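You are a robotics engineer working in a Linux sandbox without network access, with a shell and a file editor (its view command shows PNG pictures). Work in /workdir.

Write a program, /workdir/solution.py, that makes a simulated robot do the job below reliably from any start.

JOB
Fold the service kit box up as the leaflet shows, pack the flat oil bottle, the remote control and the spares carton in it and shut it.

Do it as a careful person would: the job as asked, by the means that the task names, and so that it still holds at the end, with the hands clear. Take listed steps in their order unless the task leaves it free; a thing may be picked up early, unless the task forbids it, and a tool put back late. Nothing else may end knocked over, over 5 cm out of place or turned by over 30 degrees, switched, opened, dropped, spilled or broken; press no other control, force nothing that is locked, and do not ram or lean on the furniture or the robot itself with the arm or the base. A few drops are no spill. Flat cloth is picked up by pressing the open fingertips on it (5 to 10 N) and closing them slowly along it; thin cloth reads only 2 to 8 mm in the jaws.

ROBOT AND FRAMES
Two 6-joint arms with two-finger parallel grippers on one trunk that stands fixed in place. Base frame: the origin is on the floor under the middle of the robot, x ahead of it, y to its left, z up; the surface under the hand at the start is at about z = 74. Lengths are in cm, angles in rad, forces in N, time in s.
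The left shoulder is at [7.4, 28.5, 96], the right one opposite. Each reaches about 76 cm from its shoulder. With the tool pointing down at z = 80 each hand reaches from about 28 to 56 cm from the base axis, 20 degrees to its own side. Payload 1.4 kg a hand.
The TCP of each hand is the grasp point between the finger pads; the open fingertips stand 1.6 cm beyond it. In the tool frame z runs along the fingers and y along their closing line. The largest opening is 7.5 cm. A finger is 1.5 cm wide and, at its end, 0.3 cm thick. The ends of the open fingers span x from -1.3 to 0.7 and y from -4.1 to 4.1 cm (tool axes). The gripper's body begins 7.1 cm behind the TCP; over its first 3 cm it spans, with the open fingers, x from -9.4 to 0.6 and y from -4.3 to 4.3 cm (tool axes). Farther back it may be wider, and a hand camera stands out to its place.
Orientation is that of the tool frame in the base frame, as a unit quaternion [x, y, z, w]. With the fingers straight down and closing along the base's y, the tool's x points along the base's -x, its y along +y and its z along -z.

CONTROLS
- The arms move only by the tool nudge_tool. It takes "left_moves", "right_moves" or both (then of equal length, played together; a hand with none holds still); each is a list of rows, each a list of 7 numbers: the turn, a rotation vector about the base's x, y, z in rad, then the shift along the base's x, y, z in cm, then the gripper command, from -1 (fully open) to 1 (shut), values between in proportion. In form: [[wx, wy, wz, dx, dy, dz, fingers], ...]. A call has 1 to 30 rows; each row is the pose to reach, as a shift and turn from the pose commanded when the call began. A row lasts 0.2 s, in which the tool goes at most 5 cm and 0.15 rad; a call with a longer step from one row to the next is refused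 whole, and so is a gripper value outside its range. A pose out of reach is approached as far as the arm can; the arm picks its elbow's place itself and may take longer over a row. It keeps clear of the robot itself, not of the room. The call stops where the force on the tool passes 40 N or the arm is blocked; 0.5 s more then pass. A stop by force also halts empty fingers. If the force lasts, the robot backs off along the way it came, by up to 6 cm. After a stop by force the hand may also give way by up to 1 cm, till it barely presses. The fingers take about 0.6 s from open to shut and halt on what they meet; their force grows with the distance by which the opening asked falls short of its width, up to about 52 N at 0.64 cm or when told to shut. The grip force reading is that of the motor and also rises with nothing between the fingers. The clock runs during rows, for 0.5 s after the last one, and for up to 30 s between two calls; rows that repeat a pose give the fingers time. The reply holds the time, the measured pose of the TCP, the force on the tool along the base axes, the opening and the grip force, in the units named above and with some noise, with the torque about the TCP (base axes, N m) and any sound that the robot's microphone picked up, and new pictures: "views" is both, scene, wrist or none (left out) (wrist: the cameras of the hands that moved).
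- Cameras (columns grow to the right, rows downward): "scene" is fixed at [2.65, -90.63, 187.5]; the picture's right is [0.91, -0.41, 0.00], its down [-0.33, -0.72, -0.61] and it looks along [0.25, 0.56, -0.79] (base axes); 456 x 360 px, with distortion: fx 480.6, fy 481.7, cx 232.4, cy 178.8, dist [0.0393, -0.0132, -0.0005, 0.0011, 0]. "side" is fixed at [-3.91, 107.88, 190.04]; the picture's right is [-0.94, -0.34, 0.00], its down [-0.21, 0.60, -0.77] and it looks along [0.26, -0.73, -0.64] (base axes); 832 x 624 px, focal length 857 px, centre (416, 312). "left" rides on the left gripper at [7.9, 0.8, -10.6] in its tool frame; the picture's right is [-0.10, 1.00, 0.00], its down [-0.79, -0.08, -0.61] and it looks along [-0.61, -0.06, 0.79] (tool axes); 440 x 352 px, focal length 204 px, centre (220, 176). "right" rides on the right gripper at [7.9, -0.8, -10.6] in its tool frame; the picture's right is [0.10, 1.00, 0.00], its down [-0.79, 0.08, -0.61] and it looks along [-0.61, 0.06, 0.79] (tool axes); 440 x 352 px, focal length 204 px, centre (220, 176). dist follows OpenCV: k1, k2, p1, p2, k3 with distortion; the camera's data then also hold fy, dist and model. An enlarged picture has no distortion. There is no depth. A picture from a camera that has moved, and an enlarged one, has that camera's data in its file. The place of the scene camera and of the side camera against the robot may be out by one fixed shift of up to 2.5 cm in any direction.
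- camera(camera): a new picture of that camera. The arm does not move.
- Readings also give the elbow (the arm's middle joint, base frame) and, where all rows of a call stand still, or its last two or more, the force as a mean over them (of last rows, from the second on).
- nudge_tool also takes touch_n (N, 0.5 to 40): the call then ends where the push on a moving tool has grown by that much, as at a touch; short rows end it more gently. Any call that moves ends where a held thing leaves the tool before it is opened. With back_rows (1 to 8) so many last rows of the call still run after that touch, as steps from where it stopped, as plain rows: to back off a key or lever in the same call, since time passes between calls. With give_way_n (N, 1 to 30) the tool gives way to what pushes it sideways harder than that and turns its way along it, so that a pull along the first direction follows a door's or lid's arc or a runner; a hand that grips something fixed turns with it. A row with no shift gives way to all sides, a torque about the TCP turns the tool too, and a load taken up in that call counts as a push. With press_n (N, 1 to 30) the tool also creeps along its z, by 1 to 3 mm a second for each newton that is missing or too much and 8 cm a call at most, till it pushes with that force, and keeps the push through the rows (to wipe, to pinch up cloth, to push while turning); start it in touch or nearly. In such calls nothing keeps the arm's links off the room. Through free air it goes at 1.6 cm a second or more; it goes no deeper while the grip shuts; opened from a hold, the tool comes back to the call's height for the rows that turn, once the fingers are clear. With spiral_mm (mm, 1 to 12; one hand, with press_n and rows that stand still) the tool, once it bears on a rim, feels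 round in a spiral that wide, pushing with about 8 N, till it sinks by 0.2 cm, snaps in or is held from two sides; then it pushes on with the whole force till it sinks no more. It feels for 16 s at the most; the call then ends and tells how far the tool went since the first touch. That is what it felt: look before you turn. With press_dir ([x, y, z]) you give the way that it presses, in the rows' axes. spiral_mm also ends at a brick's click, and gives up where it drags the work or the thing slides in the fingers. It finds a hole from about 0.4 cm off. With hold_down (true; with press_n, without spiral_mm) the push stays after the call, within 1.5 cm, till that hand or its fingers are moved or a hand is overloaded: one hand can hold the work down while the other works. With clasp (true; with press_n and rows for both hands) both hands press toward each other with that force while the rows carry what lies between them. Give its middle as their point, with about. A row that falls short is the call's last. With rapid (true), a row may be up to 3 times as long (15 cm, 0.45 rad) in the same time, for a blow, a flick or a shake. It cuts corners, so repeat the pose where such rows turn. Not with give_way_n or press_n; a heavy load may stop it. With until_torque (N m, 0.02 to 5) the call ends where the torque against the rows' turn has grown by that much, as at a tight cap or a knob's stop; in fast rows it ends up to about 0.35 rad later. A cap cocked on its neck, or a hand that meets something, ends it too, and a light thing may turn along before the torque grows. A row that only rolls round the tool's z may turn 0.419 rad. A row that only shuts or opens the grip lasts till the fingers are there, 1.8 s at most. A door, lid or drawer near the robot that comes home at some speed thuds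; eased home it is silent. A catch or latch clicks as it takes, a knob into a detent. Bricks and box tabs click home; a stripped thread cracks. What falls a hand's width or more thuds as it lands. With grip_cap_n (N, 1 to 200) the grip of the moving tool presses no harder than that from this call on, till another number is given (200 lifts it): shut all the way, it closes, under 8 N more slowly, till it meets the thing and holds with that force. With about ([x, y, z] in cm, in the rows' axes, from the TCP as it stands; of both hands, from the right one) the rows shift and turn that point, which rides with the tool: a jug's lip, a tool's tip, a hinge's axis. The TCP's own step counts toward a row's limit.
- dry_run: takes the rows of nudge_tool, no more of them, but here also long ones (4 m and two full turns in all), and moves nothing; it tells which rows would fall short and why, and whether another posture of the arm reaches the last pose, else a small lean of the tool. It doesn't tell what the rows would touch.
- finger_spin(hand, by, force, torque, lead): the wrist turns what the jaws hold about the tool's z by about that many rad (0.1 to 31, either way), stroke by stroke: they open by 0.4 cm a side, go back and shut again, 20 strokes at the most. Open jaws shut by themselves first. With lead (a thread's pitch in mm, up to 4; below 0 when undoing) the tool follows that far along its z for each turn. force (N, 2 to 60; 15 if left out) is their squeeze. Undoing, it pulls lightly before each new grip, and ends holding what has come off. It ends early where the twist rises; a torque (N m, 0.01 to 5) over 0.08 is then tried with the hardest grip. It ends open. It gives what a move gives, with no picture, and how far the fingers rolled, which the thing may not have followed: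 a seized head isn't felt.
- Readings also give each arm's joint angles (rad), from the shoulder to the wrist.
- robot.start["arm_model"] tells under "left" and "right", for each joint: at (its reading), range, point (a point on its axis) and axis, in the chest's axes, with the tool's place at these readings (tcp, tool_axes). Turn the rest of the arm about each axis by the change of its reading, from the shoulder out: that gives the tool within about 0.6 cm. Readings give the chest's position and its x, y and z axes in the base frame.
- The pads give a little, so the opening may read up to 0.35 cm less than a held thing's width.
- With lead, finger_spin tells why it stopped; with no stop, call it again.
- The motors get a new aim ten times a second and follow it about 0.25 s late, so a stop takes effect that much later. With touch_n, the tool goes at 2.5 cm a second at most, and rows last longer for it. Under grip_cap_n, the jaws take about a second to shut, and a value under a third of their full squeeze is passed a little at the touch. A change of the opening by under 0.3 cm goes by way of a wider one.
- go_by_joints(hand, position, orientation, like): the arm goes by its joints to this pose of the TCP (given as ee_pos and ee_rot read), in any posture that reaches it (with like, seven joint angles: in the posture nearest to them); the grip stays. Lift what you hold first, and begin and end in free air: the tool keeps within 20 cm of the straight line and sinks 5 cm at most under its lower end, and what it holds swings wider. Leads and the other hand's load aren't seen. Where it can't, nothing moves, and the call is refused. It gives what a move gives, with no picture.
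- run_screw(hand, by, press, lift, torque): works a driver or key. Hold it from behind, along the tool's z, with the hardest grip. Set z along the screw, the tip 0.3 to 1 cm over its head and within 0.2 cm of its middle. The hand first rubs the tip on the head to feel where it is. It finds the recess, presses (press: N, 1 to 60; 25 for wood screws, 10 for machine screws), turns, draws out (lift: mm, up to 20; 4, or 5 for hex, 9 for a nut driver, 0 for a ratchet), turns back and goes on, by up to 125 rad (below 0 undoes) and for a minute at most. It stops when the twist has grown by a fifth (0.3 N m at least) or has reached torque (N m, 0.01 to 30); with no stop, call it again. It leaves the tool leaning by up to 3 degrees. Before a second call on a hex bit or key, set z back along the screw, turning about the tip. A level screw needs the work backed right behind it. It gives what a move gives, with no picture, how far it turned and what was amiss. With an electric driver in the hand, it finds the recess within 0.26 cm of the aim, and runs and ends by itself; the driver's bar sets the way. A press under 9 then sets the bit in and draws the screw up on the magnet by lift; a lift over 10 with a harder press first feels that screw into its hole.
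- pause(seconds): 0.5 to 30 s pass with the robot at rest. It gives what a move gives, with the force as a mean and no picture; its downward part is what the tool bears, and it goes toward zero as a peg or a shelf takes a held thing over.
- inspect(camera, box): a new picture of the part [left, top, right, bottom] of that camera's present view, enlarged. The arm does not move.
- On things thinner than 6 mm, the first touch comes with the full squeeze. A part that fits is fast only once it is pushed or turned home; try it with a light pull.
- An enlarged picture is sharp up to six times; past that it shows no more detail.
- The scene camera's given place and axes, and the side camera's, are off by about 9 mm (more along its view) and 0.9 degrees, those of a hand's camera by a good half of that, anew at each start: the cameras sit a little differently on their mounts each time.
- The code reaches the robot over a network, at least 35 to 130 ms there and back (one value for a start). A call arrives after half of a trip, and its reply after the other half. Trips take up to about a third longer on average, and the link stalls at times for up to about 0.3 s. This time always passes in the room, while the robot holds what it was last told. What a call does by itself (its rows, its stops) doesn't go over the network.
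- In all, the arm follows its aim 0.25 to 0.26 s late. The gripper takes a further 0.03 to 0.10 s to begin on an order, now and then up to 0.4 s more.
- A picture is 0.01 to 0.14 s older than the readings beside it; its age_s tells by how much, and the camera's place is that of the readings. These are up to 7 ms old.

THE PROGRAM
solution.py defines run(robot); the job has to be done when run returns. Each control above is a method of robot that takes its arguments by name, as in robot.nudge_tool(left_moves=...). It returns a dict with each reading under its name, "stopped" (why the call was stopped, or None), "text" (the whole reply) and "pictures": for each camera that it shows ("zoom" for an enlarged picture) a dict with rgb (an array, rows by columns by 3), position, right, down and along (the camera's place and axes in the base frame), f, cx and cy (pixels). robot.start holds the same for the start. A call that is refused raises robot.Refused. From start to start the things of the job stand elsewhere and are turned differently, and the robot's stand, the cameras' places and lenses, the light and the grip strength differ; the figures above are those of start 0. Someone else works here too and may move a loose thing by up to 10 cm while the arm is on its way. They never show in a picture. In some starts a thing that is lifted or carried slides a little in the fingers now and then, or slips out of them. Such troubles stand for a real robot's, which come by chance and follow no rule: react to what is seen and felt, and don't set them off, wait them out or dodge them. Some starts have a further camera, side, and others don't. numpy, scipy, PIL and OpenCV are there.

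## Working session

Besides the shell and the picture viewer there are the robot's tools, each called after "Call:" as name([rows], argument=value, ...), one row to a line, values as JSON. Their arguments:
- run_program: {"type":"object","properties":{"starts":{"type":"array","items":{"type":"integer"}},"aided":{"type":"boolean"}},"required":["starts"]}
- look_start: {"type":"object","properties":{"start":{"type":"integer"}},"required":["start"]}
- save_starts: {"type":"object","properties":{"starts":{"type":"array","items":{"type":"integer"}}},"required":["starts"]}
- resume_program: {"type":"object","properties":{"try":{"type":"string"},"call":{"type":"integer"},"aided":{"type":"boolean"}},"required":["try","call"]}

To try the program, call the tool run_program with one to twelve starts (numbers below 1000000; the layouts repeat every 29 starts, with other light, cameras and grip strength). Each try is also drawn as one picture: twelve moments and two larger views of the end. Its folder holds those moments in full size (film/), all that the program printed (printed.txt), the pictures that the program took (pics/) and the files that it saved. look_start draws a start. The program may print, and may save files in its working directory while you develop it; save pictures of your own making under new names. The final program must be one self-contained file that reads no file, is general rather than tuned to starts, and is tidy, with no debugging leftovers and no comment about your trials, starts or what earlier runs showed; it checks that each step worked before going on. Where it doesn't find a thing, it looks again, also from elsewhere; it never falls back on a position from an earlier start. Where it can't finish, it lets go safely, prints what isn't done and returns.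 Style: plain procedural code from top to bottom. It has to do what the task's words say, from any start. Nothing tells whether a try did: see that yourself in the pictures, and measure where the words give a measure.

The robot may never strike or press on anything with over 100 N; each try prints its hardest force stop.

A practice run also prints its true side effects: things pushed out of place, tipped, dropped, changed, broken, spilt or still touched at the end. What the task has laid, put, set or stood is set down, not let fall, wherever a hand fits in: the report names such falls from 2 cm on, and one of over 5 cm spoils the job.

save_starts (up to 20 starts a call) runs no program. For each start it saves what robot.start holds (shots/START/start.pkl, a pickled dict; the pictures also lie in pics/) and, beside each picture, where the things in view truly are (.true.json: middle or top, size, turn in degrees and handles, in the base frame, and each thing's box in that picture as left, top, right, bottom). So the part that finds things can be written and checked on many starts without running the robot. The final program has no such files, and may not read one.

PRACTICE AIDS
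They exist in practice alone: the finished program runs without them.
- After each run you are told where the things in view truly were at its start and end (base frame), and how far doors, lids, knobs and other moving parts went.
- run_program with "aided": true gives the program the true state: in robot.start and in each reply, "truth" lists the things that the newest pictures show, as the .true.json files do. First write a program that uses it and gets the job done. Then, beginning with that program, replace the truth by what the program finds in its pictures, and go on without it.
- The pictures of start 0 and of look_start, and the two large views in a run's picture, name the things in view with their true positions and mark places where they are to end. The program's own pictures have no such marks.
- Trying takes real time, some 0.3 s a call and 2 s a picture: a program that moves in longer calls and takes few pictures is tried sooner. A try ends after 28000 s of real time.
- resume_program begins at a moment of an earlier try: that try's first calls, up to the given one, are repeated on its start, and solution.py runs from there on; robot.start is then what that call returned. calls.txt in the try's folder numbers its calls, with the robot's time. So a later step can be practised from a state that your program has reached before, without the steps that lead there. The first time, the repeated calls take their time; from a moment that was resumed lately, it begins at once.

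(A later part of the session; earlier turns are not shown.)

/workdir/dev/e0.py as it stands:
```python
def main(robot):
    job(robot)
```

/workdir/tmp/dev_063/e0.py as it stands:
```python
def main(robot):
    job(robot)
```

```bash
cd /workdir; wc -l dev/p*.py dev/d0.py dev/e0.py; cat dev/p1_arm.py
```

```text
   262 dev/p1_arm.py
    86 dev/p2_box.py
   356 dev/p2_see.py
   426 dev/p3_setup.py
   416 dev/p4_fold.py
   301 dev/p5_pack.py
    71 dev/p6_job.py
    12 dev/prof.py
   153 dev/d0.py
     2 dev/e0.py
  2085 total
"""Fold the service kit box, pack it and shut it."""
import itertools
import re

import cv2
import numpy as np
from scipy.ndimage import map_coordinates, median_filter, minimum_filter
from scipy.spatial.distance import cdist
from scipy.spatial.transform import Rotation

HANDS = ('left', 'right')
OTHER = {'left': 'right', 'right': 'left'}
X, Y, Z = np.eye(3)
DEG = np.pi / 180

# Everything the program has learnt so far in this run.
S = {}


class Trouble(Exception):
    """A step that could not be finished."""


class OutOfReach(Trouble):
    """A step for which no posture of the arms was found."""


class GivenUp(Exception):
    """A step that has failed too often."""


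# ---------------------------------------------------------------- geometry

def vec(*v):
    return np.array(v, float)


def unit(v):
    return np.asarray(v, float) / np.linalg.norm(v)


def turn(axis, angle=1.0):
    """Rotation matrix of the rotation vector axis * angle."""
    return cv2.Rodrigues(np.asarray(axis, float) * angle)[0]


def rotvec(R):
    return Rotation.from_matrix(R).as_rotvec()


def cross(a, b):
    """Cross product of two vectors, or of two lists of them."""
    return a[..., [1, 2, 0]] * b[..., [2, 0, 1]] - a[..., [2, 0, 1]] * b[..., [1, 2, 0]]


def tool_axes(along, closing):
    """Tool orientation from the way the fingers point and their closing line."""
    z = unit(along)
    y = unit(closing - z * np.dot(closing, z))
    return np.column_stack([cross(y, z), y, z])


# ---------------------------------------------------------------- the arms

SHOULDER = {'left': vec(6, 30, 96), 'right': vec(6, -30, 96)}
UPPER, FORE, CRANK, WRIST = 26.4, 25.22, 0.2402, 7.4
HAND = vec(4.45, 0, 16.63)
LOW = vec(-2.58, -1.53, 0.04, -1.53, 0.04, -2.05)
HIGH = vec(2.58, 2.05, 3.05, 1.53, 3.10, 2.05)
FRICTION = vec(4, 13, 9, 6, 6, 6) / 1000     # rad by which a joint trails its command
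BACKLASH = 0.0022                            # rad by which a link trails its motor
SAG = vec(0, 0.5, 2, 3, 2, 0) / 1000           # rad per N m between motor and link
STIFF = vec(80, 80, 80, 10, 10, 10)          # N m per rad
TIP = 1.6
OPEN = 7.5


def chain(hand, q):
    """TCP, tool axes, and a point and the axis of each joint."""
    R1 = turn(Z, q[0])
    p2 = SHOULDER[hand] + 2 * R1[:, 0]
    lean = lambda a: R1[:, 0] * np.sin(a) + Z * np.cos(a)
    p3 = p2 + UPPER * lean(q[1])
    p4 = p3 + FORE * lean(q[1] + q[2] - CRANK)
    R4 = R1 @ turn(Y, q[1] + q[2] + q[3])
    p5 = p4 + WRIST * R4[:, 2]
    R = R4 @ turn(X, q[4] - np.pi / 2) @ turn(Z, q[5])
    return (p5 + R @ HAND, R, np.array([SHOULDER[hand], p2, p3, p4, p5, p5]),
            np.array([Z, R1[:, 1], R1[:, 1], R1[:, 1], R4[:, 0], R[:, 2]]))


def solve_arm(hand, p, R):
    """Joint angles for a tool pose, and the room left to the limits (below 0: out of reach)."""
    w = p - R @ HAND - SHOULDER[hand]
    q1 = np.arctan2(w[1], w[0])
    L = turn(Z, -q1) @ R
    pitch = np.arctan2(L[0, 2], L[2, 2]) % (2 * np.pi)
    M = turn(Y, -pitch) @ L
    r, z = np.hypot(w[0], w[1]) - 2 - WRIST * np.sin(pitch), w[2] - WRIST * np.cos(pitch)
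    c = (r * r + z * z - UPPER ** 2 - FORE ** 2) / (2 * UPPER * FORE)
    bend = np.arccos(np.clip(c, -1, 1))
    q2 = np.arctan2(r, z) - np.arctan2(FORE * np.sin(bend), UPPER + FORE * np.cos(bend))
    q = vec(q1, q2, bend + CRANK, pitch - q2 - bend - CRANK,
            np.arctan2(-M[1, 2], M[2, 2]) + np.pi / 2, np.arctan2(-M[0, 1], M[0, 0]))
    return q, min((q - LOW).min(), (HIGH - q).min(), 2 * (0.98 - c))


def read_joints(hand, reply):
    """The six joint readings, both arms in the right arm's senses of turn."""
    q = np.array(reply[hand + '_joint angles'], float)[[0, 1, 3, 4, 5, 6]]
    return q if hand == 'right' else q * vec(-1, 1, 1, 1, -1, -1) + vec(0, 0, 0, 0, np.pi, 0)


def torques(hand, q, goal):
    """Joint torques (N m) of a goal's force, which acts e cm from between the fingertips along their line."""
    p, R, at, axes = chain(hand, q)
    return (cross(p + R @ vec(0, goal['e'], TIP) - at, goal['f']) * axes).sum(1) / 100


def weight_torques(hand, q):
    p, R, at, axes = chain(hand, q)
    links = [(1, (at[1] + at[2]) / 2, 14.4), (2, (at[2] + at[3]) / 2, 9.6), (3, (at[3] + at[4]) / 2, 4.6),
             (4, at[4], 3.9), (5, at[4] + 6.5 * R[:, 2], 6.9)]
    return sum((cross(c - at, -n * Z) * axes).sum(1) * (np.arange(6) <= j) for j, c, n in links) / 100


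def link_shift(hand, q, sense, goal):
    """How far the links stand from their motors' readings, apart from the fixed offsets."""
    return SAG * (weight_torques(hand, q) - torques(hand, q, goal)) - BACKLASH * sense


def link_angles(hand):
    """Present joint readings with sag and backlash, but without the fixed offsets."""
    q = read_joints(hand, S['reply'])
    return q + link_shift(hand, q, S['sense'][hand], S['goal'][hand])


def hand_pose(hand):
    """Best knowledge of where the point between the fingertips is, and of the tool's axes."""
    p, R = chain(hand, link_angles(hand) + S['est'][hand][:6])[:2]
    return p + TIP * R[:, 2], R


def call(name, **args):
    reply = getattr(S['robot'], name)(**args)
    if 'left_joint angles' in reply:
        S['reply'] = reply
    return reply


def start_arms(robot):
    S.update(robot=robot, reply=robot.start, cmd={}, goal={}, sense={}, trim={}, want={})
    for hand in HANDS:
        S['sense'][hand], S['trim'][hand] = np.zeros(6), np.zeros(6)
        S['goal'][hand] = {'f': np.zeros(3), 'w': OPEN, 'e': 0.0}
        resume_from_readings(hand)


def resume_from_readings(hand):
    reply = S['reply']
    S['cmd'][hand] = vec(*reply[hand + '_ee_pos']), Rotation.from_quat(reply[hand + '_ee_rot']).as_matrix()
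    S['want'][hand] = read_joints(hand, reply)
    S['trim'][hand] = np.zeros(6)
    S['goal'][hand] = {**S['goal'][hand], 'f': np.zeros(3)}
    S['goal'][hand]['p'], S['goal'][hand]['R'] = hand_pose(hand)


def motor_angles(hand, goal, sense):
    """Joint readings at which the fingertips are truly at the goal."""
    q, room = solve_arm(hand, goal['p'] - TIP * goal['R'][:, 2], goal['R'])
    q = q - S['est'][hand][:6]
    return q - link_shift(hand, q, sense, goal), room


def blend(a, b, share):
    out = {k: a[k] + share * (b[k] - a[k]) for k in 'pfwe'}
    out['R'] = turn(rotvec(b['R'] @ a['R'].T), share) @ a['R']
    return out


def move(step=2.0, still=1, views=None, **args):
    """Lead one or both hands through goals: dicts of the fingertips' place p, the tool's axes R,
    the opening w and the force f to push with. What a goal leaves out stays as it was."""
    ways = {h: args.pop(h) for h in HANDS if h in args}
    ways = {h: w if isinstance(w, list) else [w] for h, w in ways.items()}
    goals = {h: [S['goal'][h]] for h in ways}
    for i in range(max(map(len, ways.values()))):
        legs = {h: (goals[h][-1], {**goals[h][-1], **(w[i] if i < len(w) else {})}) for h, w in ways.items()}
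        n = max(max(np.linalg.norm(b['p'] - a['p']) / step, np.linalg.norm(rotvec(b['R'] @ a['R'].T)) / 0.11,
                    np.linalg.norm(b['f'] - a['f']) / 4, abs(b['w'] - a['w']) / 2.5) for a, b in legs.values())
        n = max(1, int(np.ceil(n - 1e-6)))
        for h, (a, b) in legs.items():
            goals[h] += [blend(a, b, (k + 1) / n) for k in range(n)]
    rows = {h: [] for h in ways}
    for h in ways:
        sense, before = S['sense'][h], motor_angles(h, goals[h][0], 0)[0]
        for goal in goals[h][1:] + goals[h][-1:] * still:
            q, room = motor_angles(h, goal, 0)
            if room < -0.02:
                raise OutOfReach('the %s hand cannot reach %s' % (h, np.round(goal['p'], 1)))
            sense, before = np.clip(sense + (q - before) / 0.003, -1, 1), q
            q = q + BACKLASH * sense
            aim = q + FRICTION * sense + torques(h, q, goal) / STIFF + S['trim'][h]
            rows[h].append((goal, sense, q, chain(h, np.clip(aim, LOW + vec(0, 0, 0.3, 0, 0, 0), HIGH))[:2]))
    return play(rows, views, args)


def play(rows, views, args, again=2):
    """Send the rows in calls of 30, with rows put in where a step would be too long.
    A stop lets both hands go slack: a hand that held the card down does so again, and work on the card goes on."""
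    last = {h: S['cmd'][h] for h in rows}
    fine = {h: [] for h in rows}
    for row in zip(*rows.values()):
        row = dict(zip(rows, row))
        steps = {h: (r[3][0] - last[h][0], rotvec(r[3][1] @ last[h][1].T)) for h, r in row.items()}
        n = 1 + int(max(max(np.linalg.norm(d) / 4.9, np.linalg.norm(w) / 0.147) for d, w in steps.values()))
        for h, (d, w) in steps.items():
            fine[h] += [row[h][:3] + ((last[h][0] + d * k / n, turn(w, k / n) @ last[h][1]),) for k in range(1, n + 1)]
            last[h] = row[h][3]
    total = len(next(iter(fine.values())))
    for first in range(0, total, 30):
        more = {'views': views} if views and first + 30 >= total else {}
        for h in fine:
            p0, R0 = S['cmd'][h]
            part = fine[h][first:first + 30]
            more[h + '_moves'] = [[*rotvec(R @ R0.T).tolist(), *(p - p0).tolist(),
                                   float(np.clip(1 - 2 * goal['w'] / OPEN, -1, 1))] for goal, _, _, (p, R) in part]
            S['goal'][h], S['sense'][h], S['want'][h], S['cmd'][h] = part[-1]
        reply = call('nudge_tool', **args, **more)
        if reply['stopped']:
            goals, S['astray'] = dict(S['goal']), True
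            for h in HANDS:
                resume_from_readings(h)
            for h in HANDS:
                if h not in fine and goals[h]['f'].any() and again:
                    move(**{h: goals[h]})
            row = re.search(r'row (\d+)', reply['stopped'])
            row = first + int(row.group(1)) - 1 if row else first
            let_slip = 'held thing' in reply['stopped'] and not S.get('carrying')
            if again > 0 and (let_slip or any(way[row][0]['f'].any() for way in fine.values())):
                return play({h: way[row:] + way[-1:] for h, way in fine.items()}, views, args, again - (0.5 if let_slip else 2))
            break
    return reply


def miss(hand):
    """From the goal to where the fingertips are."""
    return hand_pose(hand)[0] - S['goal'][hand]['p']


def settle(*hands, within=0.12, views=None):
    """In free air: correct the command until the fingertips are at their goal."""
    for _ in range(3):
        off = [h for h in hands if np.linalg.norm(miss(h)) > within]
        if not off:
            break
        for h in off:
            short = S['want'][h] - read_joints(h, S['reply'])
            sense = np.where(np.abs(short) > 0.002, np.sign(short), S['sense'][h])
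            S['trim'][h] = np.clip(S['trim'][h] + 0.7 * short * (sense * S['sense'][h] > 0.5), -0.03, 0.03)
            S['sense'][h] = sense
        move(**{h: {} for h in off})
```

```bash
cd /workdir; cat dev/p2_box.py dev/p3_setup.py
```

```text
# ---------------------------------------------------------------- the box

CARD = 0.3
# name: parent, a point of the crease, its axis, outline (cm, on the flat blank; y towards the lid)
PANELS = {
    'base': (None, None, None, [(-10.15, -8.15), (10.15, -8.15), (10.15, 8.15), (-10.15, 8.15)]),
    'front': ('base', (0, -8.15), -X, [(-10.35, -8.15), (-10.35, -12.97), (10.35, -12.97), (10.35, -8.15)]),
    'top': ('front', (0, -12.97), -X, [(-9.9, -12.97), (-9.9, -13.66), (9.9, -13.66), (9.9, -12.97)]),
    'inner': ('top', (0, -13.66), -X, [(-9.9, -13.66), (-9.7, -18.3), (-7.4, -18.3), (-7.25, -18.6), (-4.1, -18.6),
                                       (-3.95, -18.3), (3.95, -18.3), (4.1, -18.6), (7.25, -18.6), (7.4, -18.3),
                                       (9.7, -18.3), (9.9, -13.66)]),
    'back': ('base', (0, 8.15), X, [(10.2, 8.15), (10.2, 12.95), (-10.2, 12.95), (-10.2, 8.15)]),
    'lid': ('back', (0, 12.95), X, [(9.75, 12.95), (9.75, 28.27), (-9.75, 28.27), (-9.75, 12.95)]),
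    'flap': ('lid', (0, 28.27), X, [(9.2, 28.27), (8.05, 32.19), (-8.05, 32.19), (-9.2, 28.27)]),
}
for side, sign in (('+', 1), ('-', -1)):
    for name, parent, point, axis, outline in (
            ('side', 'base', (10.15, 0), -sign * Y, [(10.15, -7.85), (14.97, -7.85), (14.97, 7.85), (10.15, 7.85)]),
            ('ear', 'side' + side, (0, -7.82), -X,
             [(10.55, -7.82), (10.55, -13.8), (13.85, -13.8), (14.85, -12.1), (14.85, -7.82)]),
            ('rear', 'side' + side, (0, 7.82), X,
             [(14.85, 7.82), (14.85, 11.6), (13.85, 13.35), (10.55, 13.35), (10.55, 7.82)]),
            ('wing', 'lid', (9.7, 0), -sign * Y,
             [(9.7, 13.5), (10.8, 13.7), (12, 14.8), (13, 16.4), (13.75, 18), (13.75, 26), (9.7, 27.6)])):
        PANELS[name + side] = (parent, (sign * point[0], point[1]), axis, [(sign * x, y) for x, y in outline[::sign]])
CREASES = list(PANELS)[1:]


OUTLINES = [np.c_[panel[3], np.zeros(len(panel[3]))] for panel in PANELS.values()]


def outline_points():
    """Points all round each panel: the panel's number, the point, and the outward direction there."""
    found = []
    for k, outline in enumerate(OUTLINES):
        for a, b in zip(outline, np.roll(outline, -1, 0)):
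            length = np.linalg.norm(b - a)
            found += [(k, *(a + share * (b - a)), *cross(b - a, Z) / length)
                      for share in np.linspace(0.12, 0.88, int(length * 1.6)) if length > 1.5]
    found = np.array(found)
    return found[:, 0].astype(int), found[:, 1:4], found[:, 4:]


EDGE_PANEL, EDGE_POINT, EDGE_OUT = outline_points()


def box_frame(est=None):
    """Middle of the base's underside, and the box's axes."""
    box = (est or S['est'])['box']
    return vec(box[0], box[1], (est or S['est'])['table'][0]), turn(Z, box[2])


def on_box(x, y, z=0.0):
    origin, axes = box_frame()
    return origin + axes @ vec(x, y, z)


def box_dir(x, y, z=0.0):
    return box_frame()[1] @ vec(x, y, z)


def angle(name):
    return S['est'][name][0] / DEG


def with_angles(angles):
    """The estimates with some creases at other angles (degrees)."""
    return {**S['est'], **{name: vec(a * DEG) for name, a in angles.items()}}


def expect(angles):
    S['est'] = with_angles(angles)


def panel_frames(est):
    """For each panel the rotation and shift from the flat blank to the base frame."""
    origin, axes = box_frame(est)
    frames = {'base': (axes, origin + Z * CARD / 2)}
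    for name in CREASES:
        parent, point, axis, _ = PANELS[name]
        R, t = frames[parent]
        fold = turn(axis, est[name][0])
        frames[name] = R @ fold, t + R @ (vec(*point, 0) - fold @ vec(*point, 0))
    return frames


# ---------------------------------------------------------------- getting about

def by_joints(hand, goal, via=5, start=None):
    """Goals along the joint-space line from the present goal."""
    start = start or S['goal'][hand]
    ends = [solve_arm(hand, g['p'] - TIP * g['R'][:, 2], g['R'])[0] for g in (start, {**start, **goal})]
    way = []
    for share in np.linspace(0, 1, via + 1)[1:]:
        p, R = chain(hand, ends[0] + share * (ends[1] - ends[0]))[:2]
        way.append({**goal, 'p': p + TIP * R[:, 2], 'R': R})
    return way


def outward(hand, p):
    """Level direction from the shoulder to a point."""
    return unit((p - SHOULDER[hand]) * vec(1, 1, 0))


def natural(hand, p, lean=0.0, roll=0.0, swing=0.0):
    """Fingers down at p, leaning away from the shoulder and to its left, rolled about their axis."""
    out = outward(hand, p)
    left = cross(Z, out)
    return turn(left, -lean) @ turn(out, swing) @ tool_axes(-Z, left) @ turn(Z, roll)


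def rest(hand):
    p = SHOULDER[hand] + vec(24, 2 if hand == 'left' else -2, -2)
    return {'p': p, 'R': natural(hand, p), 'f': np.zeros(3)}


def room(hand, goal):
    return solve_arm(hand, goal['p'] - TIP * goal['R'][:, 2], goal['R'])[1]


def viewpoint(hand, target, roll, swing, height):
    """A goal from which the hand's camera has the target a little above the fingertips in its picture."""
    best = None
    for lean in np.arange(-0.3, 0.71, 0.1):
        p = target + height * Z
        for _ in range(3):
            R = natural(hand, p, lean, roll, swing)
            eye, sight = R @ vec(7.9, 0, -12.2), R @ vec(-0.45, 0, 0.89)
            p = target + sight * (height + eye[2]) / sight[2] - eye
        goal = {'p': p, 'R': R, 'w': OPEN}
        score = min(room(hand, goal), 0.2) * 5 - abs(lean) * 0.3
        if best is None or score > best[0]:
            best = score, goal
    return best[1]


def survey():
    """Both hands look at the flat blank from several postures."""
    views = []
    for hand in HANDS:
        move(step=4, **{OTHER[hand]: by_joints(OTHER[hand], rest(OTHER[hand]))})
        for roll, swing, height, y in ((0, 0, 18, 7), (1.2, 0.25, 11, 2), (0.2, -0.35, 9, 10), (-1.2, -0.1, 14, 7), (-0.4, 0.35, 9, 0)):
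            goal = viewpoint(hand, on_box(0, y), roll, swing, height)
            if room(hand, goal) > 0.03:
                reply = move(step=4, views='wrist', **{hand: by_joints(hand, goal)})
                views.append(take_view(hand, reply['pictures'][hand]))
    agree = calibrate(views)
    for hand in HANDS:
        S['goal'][hand]['p'], S['goal'][hand]['R'] = hand_pose(hand)
    return agree


# Corners of the gripper's body and of the camera, and balls round them, from the fingertips in tool axes.
HULL = np.array([(x, y, z) for x in (-9.4, 0.6) for y in (-4.3, 4.3) for z in (-8.7, -14)]
                + [(x, y, z) for x in (6, 10) for y in (-3, 3) for z in (-11.5, -15)])
BODY = np.array([(-2, 2, -10.5, 3), (-2, -2, -10.5, 3), (-7, 2, -10.5, 3), (-7, -2, -10.5, 3), (-4.8, 0, -14, 5.8),
                 (3, 0, -13, 1.5), (8.3, 0, -12.7, 2.5)])
FINGER = np.array([(0, 0.1, -0.3, 0.5), (-0.3, 0.2, -1.5, 0.8), (-1.3, 0.2, -1.8, 0.6), (-0.3, 0.3, -3, 0.8), (-1.4, 0.3, -3, 0.7),
                   (-2.5, 0.3, -3.2, 0.7), (-0.6, 0.7, -5, 1.1), (-2.3, 0.7, -5, 1), (-3.9, 0.7, -5, 1), (-1, 1.2, -7, 1.5),
                   (-3.5, 1.2, -7, 1.5), (-5.7, 1.2, -7, 1.5), (-7.9, 1.2, -7.3, 1.4)])
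FOREARM = (6.8, 6, 6, 8, 10.3, 10.8)


def arm_balls(hand, goal, commanded=False):
    """Middles and radii of balls that hold the arm at a goal, or at the command that gives the goal's force.
    The robot keeps its arms apart by their commands, so the forearm counts at both."""
    q = joints_of(hand, goal)
    poses = chain(hand, q), chain(hand, q + torques(hand, q, goal) / STIFF)
    p, R = poses[commanded][:2]
    arm = [point for _, _, at, _ in poses for point in (at[4], *np.linspace(at[3], at[2], 5))]
    finger = FINGER + vec(0, goal['w'] / 2, 0, 0)
    tool = np.vstack([BODY, finger, finger * vec(1, -1, 1, 1)])
    return np.vstack([p + (tool[:, :3] + TIP * Z) @ R.T, arm]), np.r_[tool[:, 3], FOREARM, FOREARM]


def card_balls(*changes):
    """Small balls all over those parts of the card that stand up, now and with the given angles changed."""
    points = [np.full((1, 3), 999.0)]
    for change in ({},) + changes:
        for name, (R, t) in panel_frames(with_angles(change)).items():
            low, high = np.min(PANELS[name][3], 0), np.max(PANELS[name][3], 0)
            grid = np.meshgrid(*[np.linspace(a, b, int(b - a) + 2) for a, b in zip(low, high)], [0])
            points.append(np.reshape(grid, (3, -1)).T @ R.T + t)
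    points = np.vstack(points)
    points = points[points[:, 2] > S['est']['table'][0] + 1.5]
    return points, np.full(len(points), 0.3)


def gap(a, b):
    return (cdist(a[0], b[0]) - a[1][:, None] - b[1]).min()


def away_from(balls, point):
    """The balls apart from those level with a point or below it that lie close by."""
    keep = (np.linalg.norm(balls[0] - point, axis=1) > 6) | (balls[0][:, 2] > point[2] + 0.3)
    return balls[0][keep], balls[1][keep]


def swept(hand, goals):
    balls = [arm_balls(hand, goal) for goal in goals] + [arm_balls(hand, goal, True) for goal in goals if np.any(goal['f'])]
    return tuple(map(np.concatenate, zip(*balls)))


def margin(hand, goal):
    """Room to the joint limits, the bench, the leaflet and the robot's own stand; above 0 the goal can be used."""
    q, left = solve_arm(hand, goal['p'] - TIP * goal['R'][:, 2], goal['R'])
    if left < 0.03:
        return left - 0.03
    p, _, at, _ = chain(hand, q)
    if np.any(goal['f']):
        aim = q + torques(hand, q, goal) / STIFF
        left = min(left, (aim - LOW).min(), (HIGH - aim).min(), (11.8 - np.linalg.norm(chain(hand, aim)[0] - p)) / 10)
    hull = goal['p'] + HULL @ goal['R'].T
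    points, radius = np.vstack([hull, at[3:5]]), np.r_[np.full(len(hull), 1.5), 4.3, 4.3]
    stand = np.maximum.reduce([points[:, 0] - 16.3, points[:, 2] - 90.5, np.abs(points[:, 1]) - 42]) - radius
    heights = hull[:, 2] - S['est']['table'][0]
    leaflet = np.interp(hull[:, 1], MAP_Y, S['far']) + 0.35 * heights - hull[:, 0] - 1.5
    return min(left - 0.03, stand.min() / 20, (heights.min() - 1) / 20, leaflet.min() / 10)


def ranked(hand, way, options, cost):
    """The options whose way(hand, *option) the hand can follow, as (merit, option, goals), best first."""
    found = []
    for option in itertools.product(*options):
        goals, least = way(hand, *option), 0.2
        for goal in goals:
            least = min(least, margin(hand, goal))
            if least < 0:
                break
        else:
            found.append((least - cost(hand, *option), option, goals))
    return sorted(found, key=lambda f: -f[0])


def choose(way, options, cost, hands=HANDS, gap_needed=0):
    """The hand and the options that suit a way best and keep its body off the card."""
    card = card_balls()
    found = [(*f, hand) for hand in hands for f in ranked(hand, way, options, cost)]
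    for _, option, goals, hand in sorted(found, key=lambda f: -f[0]):
        if all(gap(arm_balls(hand, goal), away_from(card, goal['p'])) > gap_needed for goal in goals):
            return hand, option
    raise OutOfReach('no hand can reach the work')


def aim(tip, R, w=0.0, finger=0, f=(0, 0, 0)):
    """The goal that puts one fingertip (1 or -1; 0 for their middle) at tip."""
    return {'p': tip - finger * w / 2 * R[:, 1], 'R': R, 'w': w, 'e': finger * w / 2, 'f': vec(*f)}


def above(hand, goal, height):
    """A goal raised, and leant outward as far as the arm needs for that."""
    p = goal['p'] + height * Z
    tries = [{**goal, 'p': p, 'R': turn(cross(outward(hand, p), Z), lean) @ goal['R'], 'f': np.zeros(3)}
             for lean in np.arange(0, 0.5, 0.06)]
    return next((g for g in tries if room(hand, g) > 0.04), tries[0])


def choose_pair(way, options, cost, spots, force, *changes):
    """A hand and options for the work, and the goal with which the other hand holds the card down meanwhile.
    spots lists (price, point) where it may do so."""
    def holding(hand, spot, lean, roll, swing):
        return [aim(spots[spot][1], natural(hand, spots[spot][1], lean, roll, swing), f=-share * force * Z)]

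    best, card = (-np.inf, None), card_balls(*changes)
    spots = [spot for spot in spots if spot[1][0] > S['edge'] + 2]
    ways = {hand: ranked(hand, way, options, cost)[:40] for hand in HANDS}
    for share, hand in itertools.product((1, 0.82), HANDS):
        works = ways[hand] if share == 1 or best[1] is None else []
        holds = works and ranked(OTHER[hand], holding,
                                 (range(len(spots)), (-0.15, 0.05, 0.25, 0.45, 0.7), np.arange(-1.6, 1.7, 0.8), (-0.5, -0.25, 0, 0.25, 0.5)),
                                 lambda hand, spot, lean, roll, swing: spots[spot][0] + 0.4 * (lean ** 2 + swing ** 2))
        holds = [(h[0], h[2][0], arm_balls(OTHER[hand], h[2][0])) for h in holds]
        holds = [h for h in holds if gap(h[2], away_from(card, h[1]['p'])) > 1]
        for merit, option, goals in works:
            busy = swept(hand, goals + [above(hand, goals[0], 7), above(hand, goals[-1], 7)])
            for worth, hold, still in holds:
                if merit + worth <= best[0]:
                    break
                free = gap(busy, still)
                if free > 1.5 and merit + worth + min(free - 4, 0) / 20 > best[0]:
                    best = merit + worth + min(free - 4, 0) / 20, (hand, option, hold); S['_free'] = free
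    if best[1] is None:
        raise OutOfReach('the two hands cannot reach the work together')
    return best[1]


def joints_of(hand, goal):
    return solve_arm(hand, goal['p'] - TIP * goal['R'][:, 2], goal['R'])[0]


def route(hand, now, goal, other):
    """The best of a few ways through free air, and how clear it keeps of the other arm's balls."""
    a, b, home = joints_of(hand, now), joints_of(hand, goal), joints_of(hand, rest(hand))
    floor = min(now['p'][2], goal['p'][2]) - 1
    mix = lambda q, r, joints: np.where(np.isin(np.arange(6), joints), r, q)
    best = None
    for stops in ([], [mix(a, b, [5])], [mix(b, a, [5])], [mix(home, a, [5]), mix(home, b, [5])],
                  [mix(a, home, [1, 2, 3]), mix(b, home, [1, 2, 3])], [mix(a, home, [0]), mix(b, home, [0])]):
        way = []
        for q, r in zip([a] + stops, stops + [b]):
            for share in np.linspace(0, 1, 2 + int(np.abs((r - q) * vec(7, 7, 6, 4, 4, 3)).max()))[1:]:
                p, R = chain(hand, q + share * (r - q))[:2]
                way.append(above(hand, {**goal, 'p': p + TIP * R[:, 2], 'R': R}, max(floor - (p + TIP * R[:, 2])[2], 0)))
        way[-1] = goal
        clear = gap(swept(hand, way), other) - 9 * (min(margin(hand, g) for g in way) < -0.03)
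        if best is None or clear > best[0] + 0.1:
            best = clear, way
        if clear > 1.5:
            break
    return best


def over_card(hand, way):
    """The goals, raised where the card stands high near them."""
    card, raised = card_balls()[0], []
    for goal in way:
        top = card[np.linalg.norm(card[:, :2] - goal['p'][:2], axis=1) < 9, 2].max(initial=0)
        raised.append(above(hand, goal, max(top + 2.2 - goal['p'][2], 0)))
    return raised


def fly(ways, views=None):
    """Lead the hands along their ways through free air, and over whatever card stands up."""
    ways = {hand: over_card(hand, [S['goal'][hand]] + way) + way[-1:] for hand, way in ways.items()}
    for hand, way in ways.items():
        ways[hand] = [b for a, b in zip([S['goal'][hand]] + way, way) if np.linalg.norm(a['R'] - b['R']) + np.linalg.norm(a['p'] - b['p']) > 0.05] or way[-1:]
    reply = move(step=4.5, views=views, **ways)
    for hand, way in ways.items():
        if 'held thing' in (reply['stopped'] or '') and S.get('carrying'):
            raise Trouble('what the %s hand held has slipped out' % hand)
        if reply['stopped'] or np.linalg.norm(miss(hand)) > 1.5:
            say('fly', hand, miss(hand))
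            resume_from_readings(hand)
            reply = move(views=views, **{hand: [above(hand, S['goal'][hand], 2), way[-1]]})
            if reply['stopped'] or np.linalg.norm(miss(hand)) > 1.5:
                resume_from_readings(hand)
                raise Trouble('the %s hand did not get through' % hand)
    return reply


def travel(hand, goal, views=None):
    """Through free air to a goal, clear of the other arm."""
    now = {**S['goal'][hand], 'f': np.zeros(3)}
    clear, way = route(hand, now, {**now, **goal}, arm_balls(OTHER[hand], S['goal'][OTHER[hand]]))
    if clear < 0: say('route', hand, clear)
    return fly({hand: way}, views)


def withdraw():
    """The hands go back to their resting places together, keeping their rolls.
    After a stop their commands are known only roughly, so they are set anew there."""
    ways = {}
    for hand in HANDS:
        p, R = chain(hand, np.r_[joints_of(hand, rest(hand))[:5], joints_of(hand, S['goal'][hand])[5]])[:2]
        if np.linalg.norm(p + TIP * R[:, 2] - S['goal'][hand]['p']) > 1:
            ways[hand] = by_joints(hand, {'p': p + TIP * R[:, 2], 'R': R, 'f': np.zeros(3)})
    if ways:
        fly(ways)
    if S.pop('astray', False):
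        for hand in HANDS:
            p, R = S['cmd'][hand]
            call('go_by_joints', hand=hand, position=p.tolist(), orientation=Rotation.from_matrix(R).as_quat().tolist(),
                 like=list(S['reply'][hand + '_joint angles']))
            S['trim'][hand] = np.zeros(6)


def back_off(hand, length):
    """Let the force go and draw the hand back along its fingers."""
    goal = S['goal'][hand]
    move(**{hand: [{'f': np.zeros(3)}, above(hand, {**goal, 'p': goal['p'] - length * goal['R'][:, 2]}, 0)]})


def release():
    """After a mishap: stop pushing, set down what is held, let go and lift both hands."""
    for hand in HANDS:
        p, R = hand_pose(hand)
        width = S['reply'][hand + '_grip_width']
        move(**{hand: {'p': p, 'R': R, 'f': np.zeros(3)}})
        if S.get('carrying') == hand and width > 1.5:
            move(step=1, touch_n=8, **{hand: above(hand, S['goal'][hand], S['est']['table'][0] + 0.5 - p[2])})
        move(still=2, grip_cap_n=200, **{hand: {'w': min(width + 1.5, OPEN) if width > 0.1 else 0}})
    S['carrying'] = None
    for hand in sorted(HANDS, key=lambda hand: -S['goal'][hand]['p'][2]):
        low = S['est']['table'][0] + 13 - S['goal'][hand]['p'][2]
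        if low > 0:
            move(**{hand: above(hand, S['goal'][hand], low)})


def fingertip(hand):
    """Where the fingertip that does the work is."""
    p, R = hand_pose(hand)
    return p + S['goal'][hand]['e'] * R[:, 1]


def lacking(hand):
    """How far the working fingertip is short of its goal, and the force that would make that up in free air."""
    goal = S['goal'][hand]
    short = goal['p'] + goal['e'] * goal['R'][:, 1] - fingertip(hand)
    lever = np.column_stack([torques(hand, S['want'][hand], {**goal, 'f': d}) for d in np.eye(3)])
    return short, np.linalg.solve(100 * lever.T @ (lever / STIFF[:, None]), short)


def capped(v, most):
    return v * min(1, most / (np.linalg.norm(v) + 1e-9))


def push(hand, goals, most=14, gain=0.6):
    """Along the goals one by one, adding to their forces what the fingertip turns out to need."""
    more = np.zeros(3)
    for goal in goals:
        if move(step=0.7, views=V, **{hand: {**goal, 'f': capped(goal['f'] + more, most)}})['stopped']:
            raise Trouble('the %s hand was stopped while pushing' % hand)
        short, force = lacking(hand)
        trace(hand)
        if np.linalg.norm(short) > 3.5:
            move(**{hand: {'f': np.zeros(3)}})
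            raise Trouble('the %s hand lost its touch' % hand)
        more = S['goal'][hand]['f'] - goal['f'] + gain * force


def take_hold(hand, hold):
    travel(hand, above(hand, hold, 7))
    move(still=2, **{hand: [above(hand, hold, 0.5), above(hand, hold, 0.2), hold]})
    if np.linalg.norm(miss(hand)) > 1.6:
        raise Trouble('the %s hand did not come down on the card' % hand)


def let_go(hand):
    move(**{hand: [{'f': np.zeros(3)}, above(hand, S['goal'][hand], 7)]})


def spots_at(xs, ys, best=(0, 0), price=0.01):
    """Places on the card to hold it down at, dearer the farther they lie from the best one."""
    return [(price * np.hypot(x - best[0], y - best[1]), on_box(x, y, CARD)) for x in xs for y in ys]


# ---------------------------------------------------------------- looking

LOOKOUTS = ((26, 22, 0.1, 0), (36, 24, 0.25, 0))
MORE_LOOKOUTS = ((24, 40, 0.2, 0.6), (38, 34, 0.5, 0.3), (36, 13, 0.3, 0), (44, 18, 0.55, 0))


def wrist_views(reply):
    return [take_view(hand, pic) for hand, pic in reply['pictures'].items() if hand in HANDS]


def look_around(stations):
    """Both hands look over the bench from stations (x, y to the hand's own side, lean, turn outward)."""
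    views = []
    for x, y, lean, swing in stations:
        ways = {}
        for hand, sign in zip(HANDS, (1, -1)):
            R = turn(Z, sign * swing) @ turn(Y, -lean) @ tool_axes(-Z, Y)
            ways[hand] = by_joints(hand, {'p': vec(x, sign * y, S['est']['table'][0] + 27), 'R': R, 'w': 0.0})
        views += wrist_views(fly(ways, 'wrist'))
    return views


def look_along():
    """The hands look along the box from its two ends."""
    ways = {}
    for end, y in ((-1, -18), (1, 32)):
        def way(hand, back, lean):
            R = tool_axes(box_dir(0, -0.3 * end, -1) + lean * X, box_dir(end, 0))
            return over_card(hand, [{'p': on_box(0, y, 22) - back * X, 'R': R, 'w': 0.0, 'f': np.zeros(3)}])

        hand = 'left' if box_dir(0, end)[1] > 0 else 'right'
        found = ranked(hand, way, ((0, 5, 10, 15), (0, 0.25, 0.5)), lambda hand, back, lean: 0.05 * back + lean)
        if found:
            ways[hand] = by_joints(hand, found[0][2][0])
    return wrist_views(fly(ways, 'wrist')) if ways else look_around(LOOKOUTS)


def observe(name=None):
    """Look at the box until the estimates agree with what is seen, if need be from farther off."""
    lost = False
    for _ in range(4):
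        before = S['est']
        withdraw()
        S['views'] = look_around(LOOKOUTS) if lost else look_along()
        lost = track(S['views'], name).max() < 0.3
        if lost:
            S['est'] = before
        elif np.linalg.norm(S['est']['box'][:2] - before['box'][:2]) < 4:
            return
    raise Trouble('the box is not to be made out')


def attempt(step, *args):
    """Do a step; after a mishap let go. Where it was out of reach, the work place shifts."""
    try:
        step(*args)
        return True
    except Trouble as why:
        print('Trying again, because %s.' % why)
        say('TROUBLE', why)
        S['shifts'] += isinstance(why, OutOfReach)
        release()
        return False


def until(done, name, step, *args, tries=5, insist=True):
    """Do a step, look at what came of it, and go on till it has worked. name is the panel that it bends."""
    while not done() and tries:
        tries -= 1
        attempt(step, *args)
        if not attempt(observe, name):
            observe(name)
    if insist and not done():
        raise GivenUp('%s did not work' % ' '.join([step.__name__.replace('_', ' ')] + [a for a in args if isinstance(a, str)]))
```

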